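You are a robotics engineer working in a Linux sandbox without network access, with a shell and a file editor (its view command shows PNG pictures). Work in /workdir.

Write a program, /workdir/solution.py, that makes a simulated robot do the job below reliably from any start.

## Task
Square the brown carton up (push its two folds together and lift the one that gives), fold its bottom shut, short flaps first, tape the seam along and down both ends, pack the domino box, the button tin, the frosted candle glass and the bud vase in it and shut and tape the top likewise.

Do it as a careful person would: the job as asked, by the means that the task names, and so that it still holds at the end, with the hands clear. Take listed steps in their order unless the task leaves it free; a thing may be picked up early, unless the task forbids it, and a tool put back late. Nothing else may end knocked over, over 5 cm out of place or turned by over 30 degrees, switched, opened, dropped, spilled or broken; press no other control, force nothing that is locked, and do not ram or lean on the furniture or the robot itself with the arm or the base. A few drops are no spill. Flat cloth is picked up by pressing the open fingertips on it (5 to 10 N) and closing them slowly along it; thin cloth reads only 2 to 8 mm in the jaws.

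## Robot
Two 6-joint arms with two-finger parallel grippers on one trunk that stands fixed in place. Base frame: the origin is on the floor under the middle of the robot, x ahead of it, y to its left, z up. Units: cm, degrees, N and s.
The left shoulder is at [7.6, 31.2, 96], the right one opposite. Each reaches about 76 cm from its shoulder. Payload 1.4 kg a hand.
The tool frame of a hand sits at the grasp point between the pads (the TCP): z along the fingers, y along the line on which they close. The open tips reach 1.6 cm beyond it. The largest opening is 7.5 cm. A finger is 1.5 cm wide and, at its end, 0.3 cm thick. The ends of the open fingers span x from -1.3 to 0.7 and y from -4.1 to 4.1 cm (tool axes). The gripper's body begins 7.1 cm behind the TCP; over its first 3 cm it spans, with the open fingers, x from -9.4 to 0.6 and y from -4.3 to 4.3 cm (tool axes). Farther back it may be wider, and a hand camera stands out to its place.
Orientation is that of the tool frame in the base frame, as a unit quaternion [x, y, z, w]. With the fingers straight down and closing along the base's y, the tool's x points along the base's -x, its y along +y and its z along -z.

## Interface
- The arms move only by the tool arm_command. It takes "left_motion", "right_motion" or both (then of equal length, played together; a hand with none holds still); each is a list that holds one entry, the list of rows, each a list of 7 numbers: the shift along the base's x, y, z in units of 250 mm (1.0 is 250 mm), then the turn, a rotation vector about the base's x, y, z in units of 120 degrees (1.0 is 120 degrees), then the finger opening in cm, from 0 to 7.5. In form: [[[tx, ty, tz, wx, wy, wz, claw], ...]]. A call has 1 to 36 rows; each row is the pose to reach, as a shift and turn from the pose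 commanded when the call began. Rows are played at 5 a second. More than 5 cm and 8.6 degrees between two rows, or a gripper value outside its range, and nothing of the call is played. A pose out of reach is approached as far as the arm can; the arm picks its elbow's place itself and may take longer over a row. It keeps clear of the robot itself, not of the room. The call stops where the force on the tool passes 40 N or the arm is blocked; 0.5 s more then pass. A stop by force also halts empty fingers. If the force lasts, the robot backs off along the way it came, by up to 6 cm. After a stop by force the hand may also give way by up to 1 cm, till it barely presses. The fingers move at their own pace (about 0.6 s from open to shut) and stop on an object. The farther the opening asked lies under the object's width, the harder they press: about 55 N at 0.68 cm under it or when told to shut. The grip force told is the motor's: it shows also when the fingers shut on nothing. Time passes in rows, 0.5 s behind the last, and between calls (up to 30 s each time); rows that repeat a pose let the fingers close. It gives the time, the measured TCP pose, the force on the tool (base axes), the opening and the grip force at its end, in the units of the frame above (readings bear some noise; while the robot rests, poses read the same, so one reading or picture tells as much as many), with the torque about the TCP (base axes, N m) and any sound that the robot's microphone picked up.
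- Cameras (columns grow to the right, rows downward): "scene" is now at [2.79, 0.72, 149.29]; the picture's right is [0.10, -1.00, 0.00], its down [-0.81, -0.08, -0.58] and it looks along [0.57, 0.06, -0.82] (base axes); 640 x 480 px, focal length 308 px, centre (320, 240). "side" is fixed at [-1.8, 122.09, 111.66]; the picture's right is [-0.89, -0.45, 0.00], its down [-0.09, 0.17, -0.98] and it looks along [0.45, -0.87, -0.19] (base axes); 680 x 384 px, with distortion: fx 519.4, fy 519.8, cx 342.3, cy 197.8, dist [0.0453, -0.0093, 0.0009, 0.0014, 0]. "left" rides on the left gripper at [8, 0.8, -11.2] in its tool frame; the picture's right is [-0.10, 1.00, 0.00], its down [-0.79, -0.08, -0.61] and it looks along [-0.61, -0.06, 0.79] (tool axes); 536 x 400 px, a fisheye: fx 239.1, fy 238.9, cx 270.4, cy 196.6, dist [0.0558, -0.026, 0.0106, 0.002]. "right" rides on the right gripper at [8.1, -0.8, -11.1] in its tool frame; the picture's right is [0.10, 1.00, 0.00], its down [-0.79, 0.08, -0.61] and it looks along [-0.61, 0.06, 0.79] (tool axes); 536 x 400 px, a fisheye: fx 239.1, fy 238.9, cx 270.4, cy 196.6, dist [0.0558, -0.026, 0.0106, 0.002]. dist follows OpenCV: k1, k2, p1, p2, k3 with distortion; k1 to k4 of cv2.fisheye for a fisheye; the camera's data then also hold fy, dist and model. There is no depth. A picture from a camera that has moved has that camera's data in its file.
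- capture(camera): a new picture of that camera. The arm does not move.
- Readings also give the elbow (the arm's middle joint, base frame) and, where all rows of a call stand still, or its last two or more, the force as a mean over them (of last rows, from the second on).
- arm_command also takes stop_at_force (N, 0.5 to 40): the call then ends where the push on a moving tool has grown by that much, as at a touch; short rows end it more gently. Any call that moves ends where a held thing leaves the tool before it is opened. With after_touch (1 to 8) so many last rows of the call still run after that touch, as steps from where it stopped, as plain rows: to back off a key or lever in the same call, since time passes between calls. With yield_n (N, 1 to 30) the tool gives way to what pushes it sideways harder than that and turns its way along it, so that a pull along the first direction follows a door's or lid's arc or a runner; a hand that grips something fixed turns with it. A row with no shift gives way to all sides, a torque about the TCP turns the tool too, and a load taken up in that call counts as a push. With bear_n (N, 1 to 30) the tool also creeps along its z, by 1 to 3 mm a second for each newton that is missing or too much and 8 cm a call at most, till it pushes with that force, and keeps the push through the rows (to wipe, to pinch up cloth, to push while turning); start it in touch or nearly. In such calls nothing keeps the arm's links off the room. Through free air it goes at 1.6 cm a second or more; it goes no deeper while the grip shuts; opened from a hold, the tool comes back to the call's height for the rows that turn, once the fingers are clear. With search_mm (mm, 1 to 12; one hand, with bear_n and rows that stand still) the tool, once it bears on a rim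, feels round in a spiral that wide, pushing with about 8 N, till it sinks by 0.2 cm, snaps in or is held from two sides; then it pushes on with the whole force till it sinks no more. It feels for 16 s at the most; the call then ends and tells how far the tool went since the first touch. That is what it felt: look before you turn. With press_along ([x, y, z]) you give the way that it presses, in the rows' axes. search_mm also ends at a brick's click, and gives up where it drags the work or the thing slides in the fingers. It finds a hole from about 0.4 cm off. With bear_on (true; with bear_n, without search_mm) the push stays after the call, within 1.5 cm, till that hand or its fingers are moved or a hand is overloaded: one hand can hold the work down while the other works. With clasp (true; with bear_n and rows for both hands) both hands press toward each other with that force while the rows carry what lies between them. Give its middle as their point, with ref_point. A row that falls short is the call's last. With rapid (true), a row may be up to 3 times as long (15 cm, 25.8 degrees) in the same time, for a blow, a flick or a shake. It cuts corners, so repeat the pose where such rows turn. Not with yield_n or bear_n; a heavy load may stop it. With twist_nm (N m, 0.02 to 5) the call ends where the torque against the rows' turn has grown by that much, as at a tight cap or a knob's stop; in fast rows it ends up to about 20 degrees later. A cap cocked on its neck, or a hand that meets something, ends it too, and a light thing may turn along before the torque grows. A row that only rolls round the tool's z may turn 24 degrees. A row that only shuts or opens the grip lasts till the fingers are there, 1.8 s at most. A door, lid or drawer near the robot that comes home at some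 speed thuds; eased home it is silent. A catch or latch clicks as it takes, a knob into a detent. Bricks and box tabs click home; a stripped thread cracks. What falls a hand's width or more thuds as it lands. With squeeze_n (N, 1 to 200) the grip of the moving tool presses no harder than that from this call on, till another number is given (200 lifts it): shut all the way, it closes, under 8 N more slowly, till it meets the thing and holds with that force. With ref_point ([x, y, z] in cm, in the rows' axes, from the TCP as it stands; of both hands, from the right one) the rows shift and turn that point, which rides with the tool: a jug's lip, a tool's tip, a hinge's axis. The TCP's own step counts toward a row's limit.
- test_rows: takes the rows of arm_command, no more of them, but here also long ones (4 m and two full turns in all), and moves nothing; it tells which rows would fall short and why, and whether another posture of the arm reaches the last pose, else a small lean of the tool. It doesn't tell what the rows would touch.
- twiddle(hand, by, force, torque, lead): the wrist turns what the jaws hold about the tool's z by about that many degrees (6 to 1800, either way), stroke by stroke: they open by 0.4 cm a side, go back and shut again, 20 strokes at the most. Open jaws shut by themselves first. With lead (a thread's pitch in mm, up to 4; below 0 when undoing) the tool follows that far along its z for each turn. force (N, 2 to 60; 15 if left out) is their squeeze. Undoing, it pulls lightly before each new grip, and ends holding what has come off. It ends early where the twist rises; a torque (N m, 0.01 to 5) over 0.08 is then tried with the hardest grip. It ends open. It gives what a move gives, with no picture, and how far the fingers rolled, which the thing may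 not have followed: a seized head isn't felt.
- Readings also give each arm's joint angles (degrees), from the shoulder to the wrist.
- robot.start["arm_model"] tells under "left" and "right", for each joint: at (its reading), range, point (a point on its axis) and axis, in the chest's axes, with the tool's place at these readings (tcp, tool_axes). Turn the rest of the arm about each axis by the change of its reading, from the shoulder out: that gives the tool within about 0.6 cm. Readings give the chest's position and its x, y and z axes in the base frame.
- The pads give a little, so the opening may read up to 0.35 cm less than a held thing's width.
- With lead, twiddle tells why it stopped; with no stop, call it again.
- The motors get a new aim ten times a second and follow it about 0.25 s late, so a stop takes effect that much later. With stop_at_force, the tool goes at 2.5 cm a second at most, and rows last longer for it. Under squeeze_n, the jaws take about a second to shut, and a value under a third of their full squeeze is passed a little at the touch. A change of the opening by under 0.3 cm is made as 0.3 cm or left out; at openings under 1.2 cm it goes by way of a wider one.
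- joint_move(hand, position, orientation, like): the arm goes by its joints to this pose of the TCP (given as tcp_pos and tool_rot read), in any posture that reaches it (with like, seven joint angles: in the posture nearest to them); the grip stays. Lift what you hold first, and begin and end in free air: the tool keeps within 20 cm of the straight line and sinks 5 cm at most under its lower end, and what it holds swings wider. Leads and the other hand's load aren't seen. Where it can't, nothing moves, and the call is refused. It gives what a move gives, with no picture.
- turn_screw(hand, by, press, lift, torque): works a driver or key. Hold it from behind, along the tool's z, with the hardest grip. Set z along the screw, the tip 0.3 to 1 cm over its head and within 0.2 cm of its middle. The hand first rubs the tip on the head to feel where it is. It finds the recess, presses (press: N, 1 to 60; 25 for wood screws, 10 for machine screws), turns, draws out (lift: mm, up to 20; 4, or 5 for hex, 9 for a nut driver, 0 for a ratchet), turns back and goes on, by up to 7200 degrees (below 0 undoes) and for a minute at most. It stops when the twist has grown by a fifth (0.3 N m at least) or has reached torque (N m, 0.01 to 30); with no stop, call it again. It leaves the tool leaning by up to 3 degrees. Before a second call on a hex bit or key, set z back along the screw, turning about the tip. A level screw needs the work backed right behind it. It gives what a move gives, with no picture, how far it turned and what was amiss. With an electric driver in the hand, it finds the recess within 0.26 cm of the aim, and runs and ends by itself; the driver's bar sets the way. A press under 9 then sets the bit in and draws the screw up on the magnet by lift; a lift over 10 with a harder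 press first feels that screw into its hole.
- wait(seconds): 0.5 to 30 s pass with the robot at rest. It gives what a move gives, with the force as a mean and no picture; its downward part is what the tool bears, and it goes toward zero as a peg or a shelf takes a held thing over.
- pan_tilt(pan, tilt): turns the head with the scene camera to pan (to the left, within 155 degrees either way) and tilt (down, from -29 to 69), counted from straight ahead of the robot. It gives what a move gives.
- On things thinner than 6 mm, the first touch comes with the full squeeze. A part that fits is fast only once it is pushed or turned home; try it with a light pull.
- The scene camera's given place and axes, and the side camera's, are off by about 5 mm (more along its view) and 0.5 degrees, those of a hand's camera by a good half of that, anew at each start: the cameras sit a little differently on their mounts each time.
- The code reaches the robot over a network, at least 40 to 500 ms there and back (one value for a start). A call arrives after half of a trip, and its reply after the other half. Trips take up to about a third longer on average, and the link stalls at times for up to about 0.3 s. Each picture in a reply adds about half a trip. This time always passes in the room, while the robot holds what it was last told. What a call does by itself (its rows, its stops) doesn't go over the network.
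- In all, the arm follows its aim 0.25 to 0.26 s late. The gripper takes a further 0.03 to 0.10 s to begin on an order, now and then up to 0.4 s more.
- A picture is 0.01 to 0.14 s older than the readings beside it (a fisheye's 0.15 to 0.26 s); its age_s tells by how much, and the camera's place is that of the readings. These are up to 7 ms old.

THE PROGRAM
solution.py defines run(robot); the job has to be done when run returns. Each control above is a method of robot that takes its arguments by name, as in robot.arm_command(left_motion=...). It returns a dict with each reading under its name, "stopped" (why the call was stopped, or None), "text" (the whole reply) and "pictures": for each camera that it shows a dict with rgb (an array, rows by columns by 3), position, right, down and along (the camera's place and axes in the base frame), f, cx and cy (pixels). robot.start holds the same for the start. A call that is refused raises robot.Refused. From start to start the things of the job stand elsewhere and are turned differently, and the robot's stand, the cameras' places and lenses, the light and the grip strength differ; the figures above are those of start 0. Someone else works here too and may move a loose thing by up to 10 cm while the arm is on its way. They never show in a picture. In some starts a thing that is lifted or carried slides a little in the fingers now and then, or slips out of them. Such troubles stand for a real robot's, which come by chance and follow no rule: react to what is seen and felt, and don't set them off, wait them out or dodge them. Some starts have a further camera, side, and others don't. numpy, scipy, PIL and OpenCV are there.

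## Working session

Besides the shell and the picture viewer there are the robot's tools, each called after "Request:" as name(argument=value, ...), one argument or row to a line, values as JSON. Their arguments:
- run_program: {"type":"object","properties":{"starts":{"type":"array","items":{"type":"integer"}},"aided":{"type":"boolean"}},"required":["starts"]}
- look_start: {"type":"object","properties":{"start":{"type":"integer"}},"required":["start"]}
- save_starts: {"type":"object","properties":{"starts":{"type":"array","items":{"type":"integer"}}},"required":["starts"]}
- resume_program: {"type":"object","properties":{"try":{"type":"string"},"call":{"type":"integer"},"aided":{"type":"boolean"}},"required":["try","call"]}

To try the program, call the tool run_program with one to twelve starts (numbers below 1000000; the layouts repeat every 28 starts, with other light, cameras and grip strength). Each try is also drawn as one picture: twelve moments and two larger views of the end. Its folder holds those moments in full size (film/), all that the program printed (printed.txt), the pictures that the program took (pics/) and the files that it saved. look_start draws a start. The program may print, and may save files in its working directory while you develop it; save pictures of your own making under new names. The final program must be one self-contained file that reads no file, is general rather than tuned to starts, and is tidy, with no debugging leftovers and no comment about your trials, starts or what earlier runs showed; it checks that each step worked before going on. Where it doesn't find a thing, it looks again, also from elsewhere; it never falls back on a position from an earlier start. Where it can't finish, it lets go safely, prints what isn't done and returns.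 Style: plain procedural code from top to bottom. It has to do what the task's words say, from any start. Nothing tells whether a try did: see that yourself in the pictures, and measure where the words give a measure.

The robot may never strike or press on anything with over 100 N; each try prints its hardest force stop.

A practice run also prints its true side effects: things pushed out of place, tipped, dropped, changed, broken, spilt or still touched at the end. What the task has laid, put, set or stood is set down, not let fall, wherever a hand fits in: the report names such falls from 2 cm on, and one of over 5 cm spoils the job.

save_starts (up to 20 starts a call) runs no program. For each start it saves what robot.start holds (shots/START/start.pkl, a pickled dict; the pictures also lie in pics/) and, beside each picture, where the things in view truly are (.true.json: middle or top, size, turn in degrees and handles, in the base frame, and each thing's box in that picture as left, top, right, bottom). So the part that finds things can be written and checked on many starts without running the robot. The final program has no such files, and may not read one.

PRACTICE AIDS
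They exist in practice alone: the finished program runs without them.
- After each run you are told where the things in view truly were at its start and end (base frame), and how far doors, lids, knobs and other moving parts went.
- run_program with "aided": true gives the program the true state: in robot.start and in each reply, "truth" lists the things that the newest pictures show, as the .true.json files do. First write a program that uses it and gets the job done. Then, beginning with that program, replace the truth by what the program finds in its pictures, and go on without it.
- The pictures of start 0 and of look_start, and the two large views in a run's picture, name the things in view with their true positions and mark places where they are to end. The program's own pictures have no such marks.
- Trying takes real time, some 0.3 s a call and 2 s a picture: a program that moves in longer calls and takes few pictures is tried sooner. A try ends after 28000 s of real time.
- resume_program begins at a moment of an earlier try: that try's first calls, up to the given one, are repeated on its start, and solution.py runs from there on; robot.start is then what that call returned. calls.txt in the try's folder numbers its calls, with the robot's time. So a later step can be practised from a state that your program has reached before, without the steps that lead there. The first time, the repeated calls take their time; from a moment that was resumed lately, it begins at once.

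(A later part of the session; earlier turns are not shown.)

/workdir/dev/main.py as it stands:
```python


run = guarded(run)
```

```bash
cd /workdir && python build.py final && python unused.py solution.py && grep -n "print(" solution.py | grep -v footprint; cp -r src src_135 && cp solution.py final_135.py
```

```text
unused def run
long lines [(453, 140), (521, 138), (608, 138), (1504, 137), (1676, 138), (1831, 143)]
1884:            print('Trouble:', trouble)
1914:    print('Not done: ' + ', '.join(undone) if undone else 'The carton is packed and taped shut.')
```

Request:
run_program(
  starts=[212,213,214,215,216,217,218,219,220,221,222,223],
)

```text
start 212: the program ran to its end; ended at 1229 s after 699 calls; force stops 0; side effects: none; picture: runs/135_start212/film.png
truly, at the start (base frame, cm): brown carton middle [39.5, 5.5, 74.2], turned -90.0 degrees; domino box middle [47.6, 49.4, 75.7], turned 21.0 degrees; brown carton inside top [35.0, 5.5, 81.8], turned -90.0 degrees; button tin middle [60.1, -0.5, 75.7], turned -79.0 degrees; frosted candle glass middle [48.5, -28.7, 77.2], turned 81.0 degrees; bud vase middle [58.4, -19.9, 77.6], turned 131.0 degrees; tall shaker middle [36.5, 26.0, 78.7], turned -81.0 degrees; brown carton left bottom flap middle [31.0, 9.0, 74.8], turned to 0.0 degrees (shut 90.0, open 0.0); brown carton left wall middle [39.5, 9.0, 74.8], turned to 2.0 degrees (shut 90.0, open 0.0); brown carton front bottom flap middle [30.6, 5.5, 74.2], turned to 0.0 degrees (shut 90.0, open 0.0); short shaker middle [32.5, 40.0, 76.7], turned -101.0 degrees; red tape gun middle [44.9, -40.8, 76.9], turned 6.0 degrees; brown carton left top flap middle [48.0, 9.0, 74.8], turned to 0.0 degrees (shut 90.0, open 0.0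); brown carton front top flap middle [48.4, 5.5, 74.2], turned to 0.0 degrees (shut 90.0, open 0.0); brown carton back bottom flap middle [30.6, -9.5, 75.1], turned to 0.0 degrees (shut 90.0, open 0.0); brown carton back wall middle [39.5, -9.5, 75.1], turned to 178.0 degrees (shut 90.0, open 0.0)
truly, at the end (base frame, cm): brown carton middle [40.6, -5.5, 79.2], turned 167.0 degrees; domino box middle [44.9, 5.6, 76.3], turned -11.0 degrees; brown carton inside top [42.4, 1.9, 74.8], turned 167.0 degrees; button tin middle [42.7, -1.5, 76.3], turned -8.0 degrees; frosted candle glass middle [33.7, 0.8, 77.9], turned -142.0 degrees; bud vase middle [34.9, 8.8, 78.3], turned -166.0 degrees; short shaker middle [32.5, 40.0, 76.7], turned -101.0 degrees; tall shaker middle [36.5, 26.0, 78.7], turned -81.0 degrees; red tape gun middle [45.0, -40.7, 76.9], turned 6.0 degrees; brown carton back top flap middle [43.0, 5.8, 84.3], turned to 90.3 degrees (shut 90.0, open 0.0); brown carton right top flap middle [35.1, 3.7, 83.9], turned to 90.0 degrees (shut 90.0, open 0.0); brown carton back wall middle [43.8, 9.5, 79.2], turned to 91.3 degrees (shut 90.0, open 0.0)
truly, parts that move: brown carton left bottom flap turns from 90 (shut) to 0 (open) degrees: 0 at the start, 0 to 168.3 on the way, 89.7 at the end; brown carton left wall turns from 90 (shut) to 0 (open) degrees: 2 at the start, 2 to 126 on the way, 88.7 at the end; brown carton front bottom flap turns from 90 (shut) to 0 (open) degrees: 0 at the start, -6.4 to 90.5 on the way, 90 at the end; brown carton left top flap turns from 90 (shut) to 0 (open) degrees: 0 at the start, -5.6 to 137.9 on the way, 90 at the end; brown carton front top flap turns from 90 (shut) to 0 (open) degrees: 0 at the start, -16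 to 90.3 on the way, 90.3 at the end; brown carton back bottom flap turns from 90 (shut) to 0 (open) degrees: 0 at the start, -6 to 90.3 on the way, 90 at the end; brown carton back wall turns from 90 (shut) to 0 (open) degrees: 178 at the start, 54 to 178 on the way, 91.3 at the end; brown carton right bottom flap turns from 90 (shut) to 0 (open) degrees: -0 at the start, -0 to 163.2 on the way, 89.8 at the end
Trouble: stopped in row 1 (left hand): the held thing left the tool; the commanded pose is now the measured one
Trouble: stopped in row 5 (left hand): the held thing left the tool; the commanded pose is now the measured one
The carton is packed and taped shut.

start 213: the program ran to its end; ended at 1118 s after 641 calls; force stops 0; side effects: none; picture: runs/135_start213/film.png
truly, at the start (base frame, cm): brown carton middle [34.5, 5.5, 74.2], turned -90.0 degrees; domino box middle [41.5, 46.7, 75.7], turned 94.0 degrees; brown carton inside top [30.0, 5.5, 81.8], turned -90.0 degrees; button tin middle [52.8, 45.1, 75.7], turned -53.0 degrees; frosted candle glass middle [57.6, -26.7, 77.2], turned -100.0 degrees; bud vase middle [50.8, -2.7, 77.6], turned 90.0 degrees; tall shaker middle [31.5, 26.0, 78.7], turned -81.0 degrees; red tape gun middle [39.9, -40.8, 76.9], turned 6.0 degrees; brown carton left wall middle [34.5, 9.0, 74.8], turned to 2.0 degrees (shut 90.0, open 0.0); short shaker middle [27.5, 40.0, 76.7], turned -101.0 degrees; brown carton left bottom flap middle [26.0, 9.0, 74.8], turned to 0.0 degrees (shut 90.0, open 0.0); brown carton left top flap middle [43.0, 9.0, 74.8], turned to 0.0 degrees (shut 90.0, open 0.0); brown carton front bottom flap middle [25.6, 5.5, 74.2], turned to 0.0 degrees (shut 90.0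, open 0.0); brown carton front top flap middle [43.4, 5.5, 74.2], turned to 0.0 degrees (shut 90.0, open 0.0); brown carton right bottom flap middle [26.0, -13.0, 74.4], turned to -0.0 degrees (shut 90.0, open 0.0); brown carton right wall middle [34.5, -13.0, 74.4], turned to 2.0 degrees (shut 90.0, open 0.0)
truly, at the end (base frame, cm): brown carton middle [40.9, -5.9, 79.2], turned 167.0 degrees; domino box middle [45.9, 4.9, 76.4], turned -15.0 degrees; brown carton inside top [42.5, 1.6, 74.8], turned 167.0 degrees; button tin middle [42.9, -1.9, 76.3], turned -9.0 degrees; frosted candle glass middle [34.2, 0.3, 77.9], turned -14.0 degrees; bud vase middle [34.9, 7.6, 78.3], turned 123.0 degrees; short shaker middle [27.5, 40.0, 76.7], turned -101.0 degrees; tall shaker middle [31.5, 26.0, 78.7], turned -81.0 degrees; red tape gun middle [40.3, -40.7, 76.9], turned 6.0 degrees; brown carton back top flap middle [43.1, 5.4, 84.3], turned to 90.3 degrees (shut 90.0, open 0.0); brown carton back wall middle [43.9, 9.1, 79.2], turned to 91.3 degrees (shut 90.0, open 0.0); brown carton right top flap middle [35.2, 3.3, 83.9], turned to 90.0 degrees (shut 90.0, open 0.0)
truly, parts that move: brown carton left wall turns from 90 (shut) to 0 (open) degrees: 2 at the start, 2 to 124.8 on the way, 88.7 at the end; brown carton left bottom flap turns from 90 (shut) to 0 (open) degrees: 0 at the start, 0 to 168.1 on the way, 89.7 at the end; brown carton left top flap turns from 90 (shut) to 0 (open) degrees: 0 at the start, -5.6 to 138.6 on the way, 90 at the end; brown carton front bottom flap turns from 90 (shut) to 0 (open) degrees: 0 at the start, -6 to 90.5 on the way, 90 at the end; brown carton front top flap turns from 90 (shut) to 0 (open) degrees: 0 at the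 start, -12.2 to 90.3 on the way, 90.3 at the end; brown carton right bottom flap turns from 90 (shut) to 0 (open) degrees: -0 at the start, -0 to 161.2 on the way, 89.8 at the end; brown carton right wall turns from 90 (shut) to 0 (open) degrees: 2 at the start, 2 to 124.8 on the way, 88.7 at the end; brown carton right top flap turns from 90 (shut) to 0 (open) degrees: -0 at the start, -3.4 to 113 on the way, 90 at the end
The carton is packed and taped shut.

start 214: the program ran to its end; ended at 1362 s after 676 calls; force stops 1, the hardest at 40 N; side effects: none; picture: runs/135_start214/film.png
truly, at the start (base frame, cm): brown carton middle [44.5, 5.5, 74.2], turned -90.0 degrees; domino box middle [64.1, 21.8, 75.7], turned 92.0 degrees; brown carton inside top [40.0, 5.5, 81.8], turned -90.0 degrees; button tin middle [56.9, 26.6, 75.7], turned 89.0 degrees; frosted candle glass middle [38.8, -24.4, 77.2], turned -18.0 degrees; bud vase middle [61.8, -2.9, 77.6], turned -26.0 degrees; brown carton back bottom flap middle [35.6, -9.5, 75.1], turned to 0.0 degrees (shut 90.0, open 0.0); short shaker middle [37.5, 40.0, 76.7], turned -101.0 degrees; brown carton back wall middle [44.5, -9.5, 75.1], turned to 178.0 degrees (shut 90.0, open 0.0); brown carton front bottom flap middle [35.6, 5.5, 74.2], turned to 0.0 degrees (shut 90.0, open 0.0); brown carton left bottom flap middle [36.0, 9.0, 74.8], turned to 0.0 degrees (shut 90.0, open 0.0); brown carton back top flap middle [53.4, -9.5, 75.1], turned to 0.0 degrees (shut 90.0, open 0.0); brown carton left wall middle [44.5, 9.0, 74.8], turned to 2.0 degrees (shut 90.0, open 0.0); tall shaker middle [41.5, 26.0, 78.7], turned -81.0 degrees; brown carton front top flap middle [53.4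, 5.5, 74.2], turned to 0.0 degrees (shut 90.0, open 0.0); brown carton left top flap middle [53.0, 9.0, 74.8], turned to 0.0 degrees (shut 90.0, open 0.0)
truly, at the end (base frame, cm): brown carton middle [41.9, -4.3, 79.2], turned 168.0 degrees; domino box middle [46.5, 6.1, 76.3], turned 167.0 degrees; brown carton inside top [43.5, 3.2, 74.8], turned 168.0 degrees; button tin middle [44.2, -0.5, 76.3], turned 171.0 degrees; bud vase middle [35.9, 10.0, 78.3], turned 91.0 degrees; short shaker middle [37.5, 40.0, 76.7], turned -101.0 degrees; tall shaker middle [41.5, 26.0, 78.7], turned -81.0 degrees; red tape gun middle [49.5, -40.4, 76.9], turned 6.0 degrees; brown carton back top flap middle [44.0, 7.1, 84.3], turned to 90.3 degrees (shut 90.0, open 0.0); brown carton right top flap middle [36.2, 4.9, 83.9], turned to 90.0 degrees (shut 90.0, open 0.0); brown carton back wall middle [44.8, 10.8, 79.2], turned to 91.4 degrees (shut 90.0, open 0.0)
truly, parts that move: brown carton back bottom flap turns from 90 (shut) to 0 (open) degrees: 0 at the start, -5.1 to 90.4 on the way, 90 at the end; brown carton back wall turns from 90 (shut) to 0 (open) degrees: 178 at the start, 52.1 to 178 on the way, 91.4 at the end; brown carton front bottom flap turns from 90 (shut) to 0 (open) degrees: 0 at the start, -5.5 to 90.4 on the way, 90 at the end; brown carton left bottom flap turns from 90 (shut) to 0 (open) degrees: 0 at the start, 0 to 171.4 on the way, 89.7 at the end; brown carton back top flap turns from 90 (shut) to 0 (open) degrees: 0 at the start, -0.9 to 90.3 on the way, 90.3 at the end; brown carton left wall turns from 90 (shut) to 0 (open) degrees: 2 at the start, 2 to 127.9 on the way, 88.6 at the end; brown carton front top flap turns from 90 (shut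) to 0 (open) degrees: 0 at the start, -19.8 to 90.3 on the way, 90.3 at the end; brown carton left top flap turns from 90 (shut) to 0 (open) degrees: 0 at the start, -5.4 to 138.2 on the way, 90 at the end
Trouble: the frosted candle glass is not where it was
Trouble: stopped in row 22 (left hand): the force on the tool passed its limit at 40 N (the readings are from after the stop); the commanded pose is now the measured one
Trouble: stopped in row 4 (left hand): the held thing left the tool; the commanded pose is now the measured one
The carton is packed and taped shut.

start 215: the program ran to its end; ended at 1190 s after 635 calls; force stops 0; side effects: none; picture: runs/135_start215/film.png
truly, at the start (base frame, cm): brown carton middle [49.5, -4.5, 74.2], turned -90.0 degrees; domino box middle [53.4, 31.6, 75.7], turned -55.0 degrees; brown carton inside top [45.0, -4.5, 81.8], turned -90.0 degrees; button tin middle [66.3, 23.3, 75.7], turned 60.0 degrees; frosted candle glass middle [68.0, -36.0, 77.2], turned 98.0 degrees; bud vase middle [66.4, -12.7, 77.6], turned -132.0 degrees; brown carton back bottom flap middle [40.6, -19.5, 75.1], turned to 0.0 degrees (shut 90.0, open 0.0); short shaker middle [42.5, 30.0, 76.7], turned -101.0 degrees; brown carton front bottom flap middle [40.6, -4.5, 74.2], turned to 0.0 degrees (shut 90.0, open 0.0); brown carton back wall middle [49.5, -19.5, 75.1], turned to 178.0 degrees (shut 90.0, open 0.0); brown carton left bottom flap middle [41.0, -1.0, 74.8], turned to 0.0 degrees (shut 90.0, open 0.0); brown carton left wall middle [49.5, -1.0, 74.8], turned to 2.0 degrees (shut 90.0, open 0.0); brown carton back top flap middle [58.4, -19.5, 75.1], turned to 0.0 degrees (shut 90.0, open 0.0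); tall shaker middle [46.5, 16.0, 78.7], turned -81.0 degrees; brown carton front top flap middle [58.4, -4.5, 74.2], turned to 0.0 degrees (shut 90.0, open 0.0); brown carton left top flap middle [58.0, -1.0, 74.8], turned to 0.0 degrees (shut 90.0, open 0.0)
truly, at the end (base frame, cm): brown carton middle [46.7, -10.3, 79.2], turned 168.0 degrees; domino box middle [50.9, 1.0, 76.3], turned -5.0 degrees; brown carton inside top [48.3, -2.8, 74.8], turned 168.0 degrees; button tin middle [48.9, -5.6, 76.3], turned -6.0 degrees; frosted candle glass middle [40.0, -4.3, 77.9], turned -92.0 degrees; bud vase middle [40.7, 3.8, 78.3], turned -22.0 degrees; short shaker middle [42.5, 30.0, 76.7], turned -101.0 degrees; tall shaker middle [46.0, 17.0, 78.7], turned -84.0 degrees; red tape gun middle [55.4, -50.6, 76.9], turned 5.0 degrees; brown carton front top flap middle [47.5, -6.6, 84.3], turned to 90.3 degrees (shut 90.0, open 0.0)
truly, parts that move: brown carton back bottom flap turns from 90 (shut) to 0 (open) degrees: 0 at the start, -8.5 to 90.4 on the way, 90 at the end; brown carton front bottom flap turns from 90 (shut) to 0 (open) degrees: 0 at the start, -7.5 to 90.3 on the way, 90 at the end; brown carton back wall turns from 90 (shut) to 0 (open) degrees: 178 at the start, 50.2 to 178 on the way, 91.5 at the end; brown carton left bottom flap turns from 90 (shut) to 0 (open) degrees: 0 at the start, 0 to 171.6 on the way, 89.7 at the end; brown carton left wall turns from 90 (shut) to 0 (open) degrees: 2 at the start, 2 to 129.8 on the way, 88.5 at the end; brown carton back top flap turns from 90 (shut) to 0 (open) degrees: 0 at the start, -0.9 to 90.3 on the way, 90.3 at the end; brown carton front top flap turns from 90 (shut) to 0 (open) degrees: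 0 at the start, -17.3 to 90.3 on the way, 90.3 at the end; brown carton left top flap turns from 90 (shut) to 0 (open) degrees: 0 at the start, -5.7 to 137.8 on the way, 90 at the end
Trouble: a pose was out of reach
Trouble: a pose was out of reach
The carton is packed and taped shut.

start 216: the program ran to its end; ended at 1159 s after 669 calls; force stops 0; side effects: none; picture: runs/135_start216/film.png
truly, at the start (base frame, cm): brown carton middle [48.6, -13.8, 74.2], turned -81.0 degrees; domino box middle [56.6, 27.9, 75.7], turned -8.0 degrees; brown carton inside top [44.2, -14.5, 81.8], turned -81.0 degrees; button tin middle [58.5, 14.8, 75.7], turned -2.0 degrees; frosted candle glass middle [64.7, 5.1, 77.2], turned -133.0 degrees; bud vase middle [69.9, -25.3, 77.6], turned -152.0 degrees; short shaker middle [42.5, 30.0, 76.7], turned -101.0 degrees; brown carton right bottom flap middle [43.1, -33.4, 74.4], turned to -0.0 degrees (shut 90.0, open 0.0); brown carton back bottom flap middle [42.2, -30.0, 75.1], turned to 0.0 degrees (shut 90.0, open 0.0); red tape gun middle [54.9, -50.8, 76.9], turned 6.0 degrees; brown carton back wall middle [51.0, -28.6, 75.1], turned to 178.0 degrees (shut 90.0, open 0.0); tall shaker middle [46.5, 16.0, 78.7], turned -81.0 degrees; brown carton front bottom flap middle [39.8, -15.2, 74.2], turned to 0.0 degrees (shut 90.0, open 0.0)
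truly, at the end (base frame, cm): brown carton middle [44.6, -11.1, 79.2], turned 167.0 degrees; domino box middle [48.9, -0.3, 76.3], turned -13.0 degrees; brown carton inside top [46.3, -3.6, 74.8], turned 167.0 degrees; button tin middle [47.1, -6.8, 76.3], turned -9.0 degrees; frosted candle glass middle [38.6, -5.0, 77.9], turned 33.0 degrees; bud vase middle [38.7, 3.0, 78.3], turned 6.0 degrees; short shaker middle [42.5, 30.0, 76.7], turned -101.0 degrees; red tape gun middle [53.6, -50.2, 76.9], turned 8.0 degrees; tall shaker middle [46.1, 17.1, 78.7], turned -85.0 degrees; brown carton front top flap middle [45.5, -7.4, 84.3], turned to 90.3 degrees (shut 90.0, open 0.0)
truly, parts that move: brown carton right bottom flap turns from 90 (shut) to 0 (open) degrees: -0 at the start, -0 to 159.8 on the way, 89.8 at the end; brown carton back bottom flap turns from 90 (shut) to 0 (open) degrees: 0 at the start, -5.7 to 90.4 on the way, 90 at the end; brown carton back wall turns from 90 (shut) to 0 (open) degrees: 178 at the start, 49.6 to 178 on the way, 91.5 at the end; brown carton front bottom flap turns from 90 (shut) to 0 (open) degrees: 0 at the start, -6.4 to 90.3 on the way, 90 at the end; brown carton left wall turns from 90 (shut) to 0 (open) degrees: 2 at the start, 2 to 130.4 on the way, 88.5 at the end; brown carton left top flap turns from 90 (shut) to 0 (open) degrees: 0 at the start, -5.7 to 138.6 on the way, 90 at the end; brown carton left bottom flap turns from 90 (shut) to 0 (open) degrees: 0 at the start, 0 to 170 on the way, 89.7 at the end; brown carton front top flap turns from 90 (shut) to 0 (open) degrees: 0 at the start, -17.3 to 90.3 on the way, 90.3 at the end
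The carton is packed and taped shut.

start 217: the program ran to its end; ended at 1269 s after 683 calls; force stops 0; side effects: none; picture: runs/135_start217/film.png
truly, at the start (base frame, cm): brown carton middle [34.5, 5.5, 74.2], turned -84.0 degrees; domino box middle [38.8, 24.7, 75.7], turned 98.0 degrees; brown carton inside top [30.1, 5.0, 81.8], turned -84.0 degrees; button tin middle [56.6, -3.7, 75.7], turned 161.0 degrees; frosted candle glass middle [59.2, -23.2, 77.2], turned 133.0 degrees; bud vase middle [29.1, -25.7, 77.6], turned -125.0 degrees; tall shaker middle [31.5, 26.0, 78.7], turned -81.0 degrees; brown carton left wall middle [34.1, 8.9, 74.8], turned to 2.0 degrees (shut 90.0, open 0.0); brown carton left bottom flap middle [25.7, 8.0, 74.8], turned to 0.0 degrees (shut 90.0, open 0.0); brown carton front bottom flap middle [25.7, 4.5, 74.2], turned to 0.0 degrees (shut 90.0, open 0.0); brown carton left top flap middle [42.6, 9.9, 74.8], turned to 0.0 degrees (shut 90.0, open 0.0); red tape gun middle [39.9, -40.8, 76.9], turned 6.0 degrees; brown carton front top flap middle [43.3, 6.4, 74.2], turned to 0.0 degrees (shut 90.0, open 0.0); brown carton back wall middle [36.1, -9.5, 75.1], turned to 178.0 degrees (shut 90.0, open 0.0); brown carton back bottom flap middle [27.3, -10.4, 75.1], turned to 0.0 degrees (shut 90.0, open 0.0); short shaker middle [27.5, 40.0, 76.7], turned -101.0 degrees
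truly, at the end (base frame, cm): brown carton middle [41.7, -6.1, 79.2], turned 167.0 degrees; domino box middle [46.2, 4.7, 76.3], turned 165.0 degrees; brown carton inside top [43.4, 1.3, 74.8], turned 167.0 degrees; button tin middle [44.6, -2.2, 76.3], turned 166.0 degrees; frosted candle glass middle [35.4, -0.1, 77.9], turned -142.0 degrees; bud vase middle [35.7, 7.3, 78.3], turned -87.0 degrees; short shaker middle [27.5, 40.0, 76.7], turned -101.0 degrees; tall shaker middle [31.5, 26.0, 78.7], turned -81.0 degrees; red tape gun middle [39.9, -40.8, 76.9], turned 6.0 degrees; brown carton back top flap middle [44.0, 5.2, 84.3], turned to 90.3 degrees (shut 90.0, open 0.0); brown carton back wall middle [44.8, 8.9, 79.2], turned to 91.3 degrees (shut 90.0, open 0.0); brown carton right top flap middle [36.1, 3.1, 83.9], turned to 90.0 degrees (shut 90.0, open 0.0)
truly, parts that move: brown carton left wall turns from 90 (shut) to 0 (open) degrees: 2 at the start, 2 to 128.1 on the way, 88.7 at the end; brown carton left bottom flap turns from 90 (shut) to 0 (open) degrees: 0 at the start, 0 to 168.7 on the way, 89.7 at the end; brown carton front bottom flap turns from 90 (shut) to 0 (open) degrees: 0 at the start, -6.2 to 90.3 on the way, 90 at the end; brown carton left top flap turns from 90 (shut) to 0 (open) degrees: 0 at the start, -5.6 to 137.6 on the way, 90 at the end; brown carton front top flap turns from 90 (shut) to 0 (open) degrees: 0 at the start, -9.2 to 90.3 on the way, 90.3 at the end; brown carton back wall turns from 90 (shut) to 0 (open) degrees: 178 at the start, 51.9 to 178 on the way, 91.3 at the end; brown carton back bottom flap turns from 90 (shut) to 0 (open) degrees: 0 at the start, -8 to 90.4 on the way, 90 at the end; brown carton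 right bottom flap turns from 90 (shut) to 0 (open) degrees: -0 at the start, -0 to 162.5 on the way, 89.7 at the end
The carton is packed and taped shut.

start 218: the program ran to its end; ended at 1388 s after 732 calls; force stops 0; side effects: none; picture: runs/135_start218/film.png
truly, at the start (base frame, cm): domino box middle [54.4, 31.1, 75.7], turned -58.0 degrees; brown carton inside top [33.4, -1.6, 81.8], turned -114.0 degrees; button tin middle [54.2, 14.6, 75.7], turned -144.0 degrees; frosted candle glass middle [55.0, -20.2, 77.2], turned -23.0 degrees; bud vase middle [46.9, -23.5, 77.6], turned 163.0 degrees; tall shaker middle [31.5, 26.0, 78.7], turned -81.0 degrees; brown carton left bottom flap middle [31.1, 3.3, 74.8], turned to 0.0 degrees (shut 90.0, open 0.0); brown carton front bottom flap middle [29.3, 0.2, 74.2], turned to 0.0 degrees (shut 90.0, open 0.0); red tape gun middle [39.9, -40.8, 76.9], turned 6.0 degrees; brown carton left wall middle [38.9, -0.2, 74.8], turned to 2.0 degrees (shut 90.0, open 0.0); brown carton left top flap middle [46.7, -3.6, 74.8], turned to 0.0 degrees (shut 90.0, open 0.0); short shaker middle [27.5, 40.0, 76.7], turned -101.0 degrees; brown carton front top flap middle [45.6, -7.0, 74.2], turned to 0.0 degrees (shut 90.0, open 0.0); brown carton right top flap middle [37.8, -23.7, 74.4], turned to -0.0 degrees (shut 90.0, open 0.0); brown carton right wall middle [30.0, -20.3, 74.4], turned to 2.0 degrees (shut 90.0, open 0.0); brown carton back bottom flap middle [23.3, -13.5, 75.1], turned to 0.0 degrees (shut 90.0, open 0.0)
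truly, at the end (base frame, cm): brown carton middle [41.5, -5.4, 79.2], turned 167.0 degrees; domino box middle [45.6, 5.3, 76.3], turned -12.0 degrees; brown carton inside top [43.2, 2.1, 74.8], turned 167.0 degrees; button tin middle [43.8, -1.6, 76.3], turned 173.0 degrees; frosted candle glass middle [34.6, 0.7, 77.9], turned -13.0 degrees; bud vase middle [35.8, 8.8, 78.3], turned -110.0 degrees; short shaker middle [27.5, 40.0, 76.7], turned -101.0 degrees; tall shaker middle [31.5, 26.0, 78.7], turned -81.0 degrees; red tape gun middle [39.7, -40.8, 76.9], turned 5.0 degrees; brown carton back top flap middle [43.7, 5.9, 84.3], turned to 90.3 degrees (shut 90.0, open 0.0); brown carton back wall middle [44.5, 9.7, 79.2], turned to 91.4 degrees (shut 90.0, open 0.0); brown carton right top flap middle [35.8, 3.8, 83.9], turned to 90.0 degrees (shut 90.0, open 0.0)
truly, parts that move: brown carton left bottom flap turns from 90 (shut) to 0 (open) degrees: 0 at the start, 0 to 170.1 on the way, 89.7 at the end; brown carton front bottom flap turns from 90 (shut) to 0 (open) degrees: 0 at the start, -5.7 to 90.4 on the way, 90 at the end; brown carton left wall turns from 90 (shut) to 0 (open) degrees: 2 at the start, 2 to 125.1 on the way, 88.6 at the end; brown carton left top flap turns from 90 (shut) to 0 (open) degrees: 0 at the start, -5.6 to 137.8 on the way, 90 at the end; brown carton front top flap turns from 90 (shut) to 0 (open) degrees: 0 at the start, -11.1 to 90.3 on the way, 90.3 at the end; brown carton right top flap turns from 90 (shut) to 0 (open) degrees: -0 at the start, -3.1 to 112.9 on the way, 90 at the end; brown carton right wall turns from 90 (shut) to 0 (open) degrees: 2 at the start, 2 to 88.7 on the way, 88.6 at the end; brown carton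 back bottom flap turns from 90 (shut) to 0 (open) degrees: 0 at the start, -5.9 to 90.4 on the way, 90 at the end
Trouble: the roller has left the seam
Trouble: stopped in row 1 (right hand): the held thing left the tool; the commanded pose is now the measured one
The carton is packed and taped shut.

start 219: the program ran to its end; ended at 1152 s after 656 calls; force stops 0; side effects: none; picture: runs/135_start219/film.png
truly, at the start (base frame, cm): brown carton middle [38.4, -2.7, 74.2], turned -112.0 degrees; domino box middle [54.3, 48.5, 75.7], turned -58.0 degrees; brown carton inside top [34.3, -1.0, 81.8], turned -112.0 degrees; button tin middle [59.3, 9.0, 75.7], turned -89.0 degrees; frosted candle glass middle [61.7, -22.0, 77.2], turned 114.0 degrees; bud vase middle [52.8, -26.7, 77.6], turned 152.0 degrees; tall shaker middle [31.5, 26.0, 78.7], turned -81.0 degrees; brown carton back wall middle [32.8, -16.6, 75.1], turned to 178.0 degrees (shut 90.0, open 0.0); brown carton back bottom flap middle [24.6, -13.3, 75.1], turned to 0.0 degrees (shut 90.0, open 0.0); brown carton left bottom flap middle [31.8, 3.7, 74.8], turned to 0.0 degrees (shut 90.0, open 0.0); brown carton back top flap middle [41.0, -19.9, 75.1], turned to 0.0 degrees (shut 90.0, open 0.0); brown carton front bottom flap middle [30.2, 0.6, 74.2], turned to 0.0 degrees (shut 90.0, open 0.0); brown carton left wall middle [39.7, 0.6, 74.8], turned to 2.0 degrees (shut 90.0, open 0.0); brown carton front top flap middle [46.6, -6.0, 74.2], turned to 0.0 degrees (shut 90.0, open 0.0); brown carton left top flap middle [47.6, -2.6, 74.8], turned to 0.0 degrees (shut 90.0, open 0.0); short shaker middle [27.5, 40.0, 76.7], turned -101.0 degrees
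truly, at the end (base frame, cm): brown carton middle [40.8, -5.5, 79.2], turned 167.0 degrees; domino box middle [45.5, 5.7, 76.3], turned -14.0 degrees; brown carton inside top [42.6, 2.0, 74.8], turned 167.0 degrees; button tin middle [42.7, -1.4, 76.3], turned -7.0 degrees; frosted candle glass middle [34.5, 1.0, 77.9], turned -148.0 degrees; bud vase middle [35.1, 8.3, 78.3], turned -143.0 degrees; short shaker middle [27.5, 40.0, 76.7], turned -101.0 degrees; tall shaker middle [31.5, 26.0, 78.7], turned -81.0 degrees; red tape gun middle [40.3, -40.9, 76.9], turned 6.0 degrees; brown carton back top flap middle [43.2, 5.8, 84.3], turned to 90.3 degrees (shut 90.0, open 0.0); brown carton right top flap middle [35.3, 3.8, 83.9], turned to 90.0 degrees (shut 90.0, open 0.0); brown carton back wall middle [44.1, 9.5, 79.2], turned to 91.2 degrees (shut 90.0, open 0.0)
truly, parts that move: brown carton back wall turns from 90 (shut) to 0 (open) degrees: 178 at the start, 52.8 to 178 on the way, 91.2 at the end; brown carton back bottom flap turns from 90 (shut) to 0 (open) degrees: 0 at the start, -5.9 to 90.4 on the way, 90 at the end; brown carton left bottom flap turns from 90 (shut) to 0 (open) degrees: 0 at the start, 0 to 170.2 on the way, 89.7 at the end; brown carton back top flap turns from 90 (shut) to 0 (open) degrees: 0 at the start, -0.4 to 90.3 on the way, 90.3 at the end; brown carton front bottom flap turns from 90 (shut) to 0 (open) degrees: 0 at the start, -6.8 to 90.3 on the way, 90 at the end; brown carton left wall turns from 90 (shut) to 0 (open) degrees: 2 at the start, 2 to 127.2 on the way, 88.8 at the end; brown carton front top flap turns from 90 (shut) to 0 (open) degrees: 0 at the start, -18.2 to 90.3 on the way, 90.3 at the end; brown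 carton left top flap turns from 90 (shut) to 0 (open) degrees: 0 at the start, -5.7 to 138.6 on the way, 90 at the end
Trouble: the domino box is not where it was
The carton is packed and taped shut.

start 220: the program ran to its end; ended at 1263 s after 716 calls; force stops 0; side effects: none; picture: runs/135_start220/film.png
truly, at the start (base frame, cm): brown carton middle [40.6, -2.0, 74.2], turned -92.0 degrees; domino box middle [59.4, 44.1, 75.7], turned 19.0 degrees; brown carton inside top [36.1, -1.8, 81.8], turned -92.0 degrees; button tin middle [53.4, 25.0, 75.7], turned -127.0 degrees; frosted candle glass middle [56.3, -10.8, 77.2], turned 169.0 degrees; bud vase middle [64.1, -27.6, 77.6], turned 114.0 degrees; short shaker middle [27.5, 40.0, 76.7], turned -101.0 degrees; brown carton back bottom flap middle [31.2, -16.6, 75.1], turned to 0.0 degrees (shut 90.0, open 0.0); brown carton back wall middle [40.1, -16.9, 75.1], turned to 178.0 degrees (shut 90.0, open 0.0); brown carton front bottom flap middle [31.7, -1.6, 74.2], turned to 0.0 degrees (shut 90.0, open 0.0); brown carton left bottom flap middle [32.2, 1.9, 74.8], turned to 0.0 degrees (shut 90.0, open 0.0); brown carton back top flap middle [49.0, -17.2, 75.1], turned to 0.0 degrees (shut 90.0, open 0.0); brown carton left wall middle [40.7, 1.6, 74.8], turned to 2.0 degrees (shut 90.0, open 0.0); tall shaker middle [31.5, 26.0, 78.7], turned -81.0 degrees; brown carton front top flap middle [49.5, -2.3, 74.2], turned to 0.0 degrees (shut 90.0, open 0.0); brown carton left top flap middle [49.2, 1.3, 74.8], turned to 0.0 degrees (shut 90.0, open 0.0)
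truly, at the end (base frame, cm): brown carton middle [41.3, -5.7, 79.2], turned 168.0 degrees; domino box middle [45.5, 5.5, 76.3], turned -12.0 degrees; brown carton inside top [42.9, 1.8, 74.8], turned 168.0 degrees; button tin middle [43.4, -1.6, 76.3], turned 172.0 degrees; frosted candle glass middle [34.3, 0.5, 77.9], turned -142.0 degrees; bud vase middle [35.3, 8.7, 78.3], turned -67.0 degrees; short shaker middle [27.5, 40.0, 76.7], turned -101.0 degrees; tall shaker middle [31.5, 26.0, 78.7], turned -81.0 degrees; red tape gun middle [40.2, -40.6, 76.9], turned 5.0 degrees; brown carton back top flap middle [43.4, 5.7, 84.3], turned to 90.3 degrees (shut 90.0, open 0.0); brown carton back wall middle [44.2, 9.4, 79.2], turned to 91.3 degrees (shut 90.0, open 0.0); brown carton right top flap middle [35.5, 3.5, 83.9], turned to 90.0 degrees (shut 90.0, open 0.0)
truly, parts that move: brown carton back bottom flap turns from 90 (shut) to 0 (open) degrees: 0 at the start, -6.4 to 90.4 on the way, 90 at the end; brown carton back wall turns from 90 (shut) to 0 (open) degrees: 178 at the start, 54 to 178 on the way, 91.3 at the end; brown carton front bottom flap turns from 90 (shut) to 0 (open) degrees: 0 at the start, -6.6 to 90.3 on the way, 90 at the end; brown carton left bottom flap turns from 90 (shut) to 0 (open) degrees: 0 at the start, 0 to 170 on the way, 89.7 at the end; brown carton back top flap turns from 90 (shut) to 0 (open) degrees: 0 at the start, -0.4 to 90.3 on the way, 90.3 at the end; brown carton left wall turns from 90 (shut) to 0 (open) degrees: 2 at the start, 2 to 126 on the way, 88.7 at the end; brown carton front top flap turns from 90 (shut) to 0 (open) degrees: 0 at the start, -16.1 to 90.3 on the way, 90.3 at the end; brown carton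 left top flap turns from 90 (shut) to 0 (open) degrees: 0 at the start, -5.6 to 138.2 on the way, 90 at the end
Trouble: stopped in row 14 (left hand): the held thing left the tool; the commanded pose is now the measured one
Trouble: stopped in row 6 (left hand): the held thing left the tool; the commanded pose is now the measured one
Trouble: stopped in row 1 (left hand): the held thing left the tool; the commanded pose is now the measured one
Trouble: stopped in row 1 (right hand): the held thing left the tool; the commanded pose is now the measured one
The carton is packed and taped shut.

start 221: the program ran to its end; ended at 1310 s after 711 calls; force stops 0; side effects: none; picture: runs/135_start221/film.png
truly, at the start (base frame, cm): brown carton middle [50.1, -3.2, 74.2], turned -80.0 degrees; domino box middle [65.6, 23.6, 75.7], turned 105.0 degrees; brown carton inside top [45.7, -4.0, 81.8], turned -80.0 degrees; button tin middle [52.6, 40.2, 75.7], turned 147.0 degrees; frosted candle glass middle [63.8, -30.5, 77.2], turned -110.0 degrees; bud vase middle [41.0, -33.1, 77.6], turned 114.0 degrees; short shaker middle [42.5, 35.0, 76.7], turned -101.0 degrees; tall shaker middle [46.5, 21.0, 78.7], turned -81.0 degrees; red tape gun middle [54.9, -45.8, 76.9], turned 6.0 degrees; brown carton right bottom flap middle [44.8, -22.9, 74.4], turned to -0.0 degrees (shut 90.0, open 0.0); brown carton back bottom flap middle [43.9, -19.5, 75.1], turned to 0.0 degrees (shut 90.0, open 0.0)
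truly, at the end (base frame, cm): brown carton middle [43.2, -5.2, 79.2], turned 167.0 degrees; domino box middle [47.9, 5.6, 76.3], turned 162.0 degrees; brown carton inside top [44.9, 2.2, 74.8], turned 167.0 degrees; button tin middle [45.4, -1.3, 76.3], turned 169.0 degrees; frosted candle glass middle [36.6, 0.7, 77.3], turned 81.0 degrees; bud vase middle [37.5, 8.7, 78.3], turned 104.0 degrees; short shaker middle [42.5, 35.0, 76.7], turned -101.0 degrees; tall shaker middle [46.5, 21.0, 78.7], turned -81.0 degrees; red tape gun middle [55.0, -45.9, 76.9], turned 6.0 degrees; brown carton right top flap middle [37.6, 4.1, 83.9], turned to 90.0 degrees (shut 90.0, open 0.0); brown carton back top flap middle [45.5, 6.1, 84.3], turned to 90.3 degrees (shut 90.0, open 0.0)
truly, parts that move: brown carton right bottom flap turns from 90 (shut) to 0 (open) degrees: -0 at the start, -0 to 163.6 on the way, 89.7 at the end; brown carton back bottom flap turns from 90 (shut) to 0 (open) degrees: 0 at the start, -7.2 to 90.3 on the way, 90 at the end; brown carton left bottom flap turns from 90 (shut) to 0 (open) degrees: 0 at the start, 0 to 169.6 on the way, 89.7 at the end; brown carton left wall turns from 90 (shut) to 0 (open) degrees: 2 at the start, 2 to 127.8 on the way, 88.5 at the end; brown carton left top flap turns from 90 (shut) to 0 (open) degrees: 0 at the start, -5.5 to 138.6 on the way, 90 at the end; brown carton front bottom flap turns from 90 (shut) to 0 (open) degrees: 0 at the start, -5.5 to 90.5 on the way, 90 at the end; brown carton front top flap turns from 90 (shut) to 0 (open) degrees: 0 at the start, -18.6 to 90.3 on the way, 90.3 at the end; brown carton back wall turns from 90 (shut) to 0 (open) degrees: 178 at the start, 52.2 to 178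 on the way, 91.5 at the end
Trouble: stopped in row 5 (right hand): the held thing left the tool; the commanded pose is now the measured one
Trouble: the frosted candle glass was missed
The carton is packed and taped shut.

start 222: the program ran to its end; ended at 1122 s after 641 calls; force stops 0; side effects: none; picture: runs/135_start222/film.png
truly, at the start (base frame, cm): domino box middle [60.6, 24.4, 75.7], turned 113.0 degrees; brown carton inside top [35.5, 2.1, 81.8], turned -73.0 degrees; button tin middle [66.3, 4.5, 75.7], turned 160.0 degrees; frosted candle glass middle [43.1, -25.7, 77.2], turned 138.0 degrees; bud vase middle [65.0, -12.4, 77.6], turned -91.0 degrees; brown carton back bottom flap middle [35.7, -13.5, 75.1], turned to 0.0 degrees (shut 90.0, open 0.0); brown carton left bottom flap middle [30.6, 4.3, 74.8], turned to 0.0 degrees (shut 90.0, open 0.0); brown carton left wall middle [38.7, 6.8, 74.8], turned to 2.0 degrees (shut 90.0, open 0.0); tall shaker middle [41.5, 26.0, 78.7], turned -81.0 degrees; brown carton front bottom flap middle [31.2, 0.8, 74.2], turned to 0.0 degrees (shut 90.0, open 0.0); brown carton back wall middle [44.2, -10.9, 75.1], turned to 178.0 degrees (shut 90.0, open 0.0); brown carton left top flap middle [46.8, 9.3, 74.8], turned to 0.0 degrees (shut 90.0, open 0.0); brown carton front top flap middle [48.2, 6.1, 74.2], turned to 0.0 degrees (shut 90.0, open 0.0); brown carton back top flap middle [52.7, -8.2, 75.1], turned to 0.0 degrees (shut 90.0, open 0.0); short shaker middle [37.5, 40.0, 76.7], turned -101.0 degrees; red tape gun middle [49.9, -40.8, 76.9], turned 6.0 degrees
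truly, at the end (base frame, cm): brown carton middle [40.9, -5.7, 79.2], turned 168.0 degrees; domino box middle [45.1, 4.7, 76.3], turned 167.0 degrees; brown carton inside top [42.5, 1.8, 74.8], turned 168.0 degrees; button tin middle [43.1, -1.9, 76.3], turned 169.0 degrees; bud vase middle [35.3, 8.2, 78.3], turned 26.0 degrees; short shaker middle [37.5, 40.0, 76.7], turned -101.0 degrees; tall shaker middle [41.5, 26.0, 78.7], turned -81.0 degrees; red tape gun middle [49.4, -40.8, 76.9], turned 7.0 degrees; brown carton back top flap middle [43.0, 5.6, 84.3], turned to 90.3 degrees (shut 90.0, open 0.0); brown carton back wall middle [43.8, 9.3, 79.2], turned to 91.3 degrees (shut 90.0, open 0.0); brown carton right top flap middle [35.2, 3.4, 83.9], turned to 90.0 degrees (shut 90.0, open 0.0)
truly, parts that move: brown carton back bottom flap turns from 90 (shut) to 0 (open) degrees: 0 at the start, -6.1 to 90.3 on the way, 90 at the end; brown carton left bottom flap turns from 90 (shut) to 0 (open) degrees: 0 at the start, 0 to 170.5 on the way, 89.7 at the end; brown carton left wall turns from 90 (shut) to 0 (open) degrees: 2 at the start, 2 to 124.8 on the way, 88.7 at the end; brown carton front bottom flap turns from 90 (shut) to 0 (open) degrees: 0 at the start, -6.2 to 90.3 on the way, 90 at the end; brown carton back wall turns from 90 (shut) to 0 (open) degrees: 178 at the start, 55.2 to 178 on the way, 91.3 at the end; brown carton left top flap turns from 90 (shut) to 0 (open) degrees: 0 at the start, -5.6 to 137.6 on the way, 90 at the end; brown carton front top flap turns from 90 (shut) to 0 (open) degrees: 0 at the start, -10.2 to 90.3 on the way, 90.3 at the end; brown carton back top flap turns from 90 (shut) to 0 (open) degrees: 0 at the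 start, -1.1 to 90.3 on the way, 90.3 at the end
The carton is packed and taped shut.

start 223: the program ran to its end; ended at 876 s after 539 calls; force stops 0; side effects: none; picture: runs/135_start223/film.png
truly, at the start (base frame, cm): brown carton middle [44.4, 3.3, 74.2], turned -58.0 degrees; domino box middle [73.3, 36.3, 75.7], turned 21.0 degrees; brown carton inside top [40.6, 1.0, 81.8], turned -58.0 degrees; button tin middle [66.5, 18.6, 75.7], turned 119.0 degrees; frosted candle glass middle [69.2, -3.7, 77.2], turned 108.0 degrees; bud vase middle [57.2, -27.2, 77.6], turned -42.0 degrees; short shaker middle [37.5, 40.0, 76.7], turned -101.0 degrees; tall shaker middle [41.5, 26.0, 78.7], turned -81.0 degrees; red tape gun middle [49.9, -40.8, 76.9], turned 6.0 degrees; brown carton right bottom flap middle [46.9, -16.9, 74.4], turned to -0.0 degrees (shut 90.0, open 0.0); brown carton back bottom flap middle [44.7, -14.1, 75.1], turned to 0.0 degrees (shut 90.0, open 0.0)
truly, at the end (base frame, cm): brown carton middle [36.0, -4.5, 79.2], turned 89.0 degrees; domino box middle [47.3, -6.7, 76.4], turned -90.0 degrees; brown carton inside top [43.7, -4.6, 74.8], turned 89.0 degrees; button tin middle [40.3, -5.9, 76.3], turned 91.0 degrees; frosted candle glass middle [69.2, -3.7, 77.2], turned 108.0 degrees; bud vase middle [48.2, 3.8, 78.4], turned -23.0 degrees; short shaker middle [37.5, 40.0, 76.7], turned -101.0 degrees; tall shaker middle [41.5, 26.0, 78.7], turned -81.0 degrees; brown carton left top flap middle [43.6, -15.7, 87.7], turned to -1.5 degrees (shut 90.0, open 0.0); red tape gun middle [51.3, -42.4, 76.9], turned 10.0 degrees; brown carton left wall middle [43.6, -15.6, 79.2], turned to 88.4 degrees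 (shut 90.0, open 0.0); brown carton right top flap middle [43.8, 6.9, 87.7], turned to -1.5 degrees (shut 90.0, open 0.0); brown carton front top flap middle [36.0, -4.5, 88.1], turned to 0.6 degrees (shut 90.0, open 0.0)
truly, parts that move: brown carton right bottom flap turns from 90 (shut) to 0 (open) degrees: -0 at the start, -0 to 164.2 on the way, 89.9 at the end; brown carton back bottom flap turns from 90 (shut) to 0 (open) degrees: 0 at the start, -8.8 to 90.3 on the way, 90.2 at the end; brown carton left top flap turns from 90 (shut) to 0 (open) degrees: 0 at the start, -5.6 to 1.3 on the way, -1.5 at the end; brown carton left wall turns from 90 (shut) to 0 (open) degrees: 2 at the start, 2 to 127.2 on the way, 88.4 at the end; brown carton front top flap turns from 90 (shut) to 0 (open) degrees: 0 at the start, -1.7 to 4.3 on the way, 0.6 at the end; brown carton left bottom flap turns from 90 (shut) to 0 (open) degrees: 0 at the start, 0 to 170.1 on the way, 89.9 at the end; brown carton front bottom flap turns from 90 (shut) to 0 (open) degrees: 0 at the start, -6.1 to 90.4 on the way, 90.2 at the end; brown carton back top flap turns from 90 (shut) to 0 (open) degrees: 0 at the start, -0.2 to 3.4 on the way, 0.7 at the end
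Trouble: there is no way to take hold of the frosted candle glass
Trouble: there is no way to take hold of the frosted candle glass
Trouble: there is no way to take hold of the frosted candle glass
Trouble: there is no way to take hold of the frosted candle glass
Trouble: there is no way to take hold of the frosted candle glass
Trouble: there is no way to take hold of the frosted candle glass
Trouble: there is no way to take hold of the frosted candle glass
Trouble: there is no way to take hold of the frosted candle glass
Not done: packing the frosted candle glass, folding the short top flaps, folding the long top flaps, taping the top
```

```bash
cd /workdir && python build.py dev/main.py; ls runs/135_start214/pics | grep png | sed -n 24,80p | tr '\n' ' '; echo;  ls runs/135_start223/pics | grep png | tail -50 | tr '\n' ' '
```

```text
070_scene.png 071_scene.png 072_scene.png 075_right.png 079_right.png 092_scene.png 093_scene.png 094_scene.png 098_right.png 101_right.png 117_scene.png 118_scene.png 122_right.png 124_right.png 128_scene.png 129_scene.png 132_right.png 136_right.png 151_scene.png 152_scene.png 153_scene.png 166_scene.png 167_scene.png 173_scene.png 176_left.png 179_left.png 194_scene.png 195_scene.png 196_scene.png 197_scene.png 198_scene.png 199_scene.png 200_scene.png 201_scene.png 212_scene.png 255_scene.png 256_scene.png 273_scene.png 282_scene.png 283_scene.png 291_scene.png 309_scene.png 326_scene.png 327_scene.png 328_scene.png 331_right.png 334_right.png 345_scene.png 346_scene.png 349_right.png 352_right.png 357_scene.png 364_scene.png 414_scene.png 415_scene.png 418_right.png 421_scene.png 
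429_scene.png 440_scene.png 441_scene.png 442_scene.png 445_left.png 448_left.png 460_scene.png 461_scene.png 462_scene.png 465_left.png 468_left.png 480_scene.png 481_scene.png 482_scene.png 485_right.png 488_right.png 500_scene.png 501_scene.png 502_scene.png 503_scene.png 506_right.png 509_right.png 520_scene.png 521_scene.png 522_scene.png 525_scene.png 526_scene.png 527_scene.png 530_scene.png 531_scene.png 532_scene.png 535_scene.png 536_scene.png 537_scene.png 540_scene.png 541_scene.png 542_scene.png 545_scene.png 546_scene.png 547_scene.png 550_scene.png 551_scene.png 552_scene.png 555_scene.png 556_scene.png 557_scene.png 560_scene.png 563_right.png 566_right.png 577_scene.png 
```

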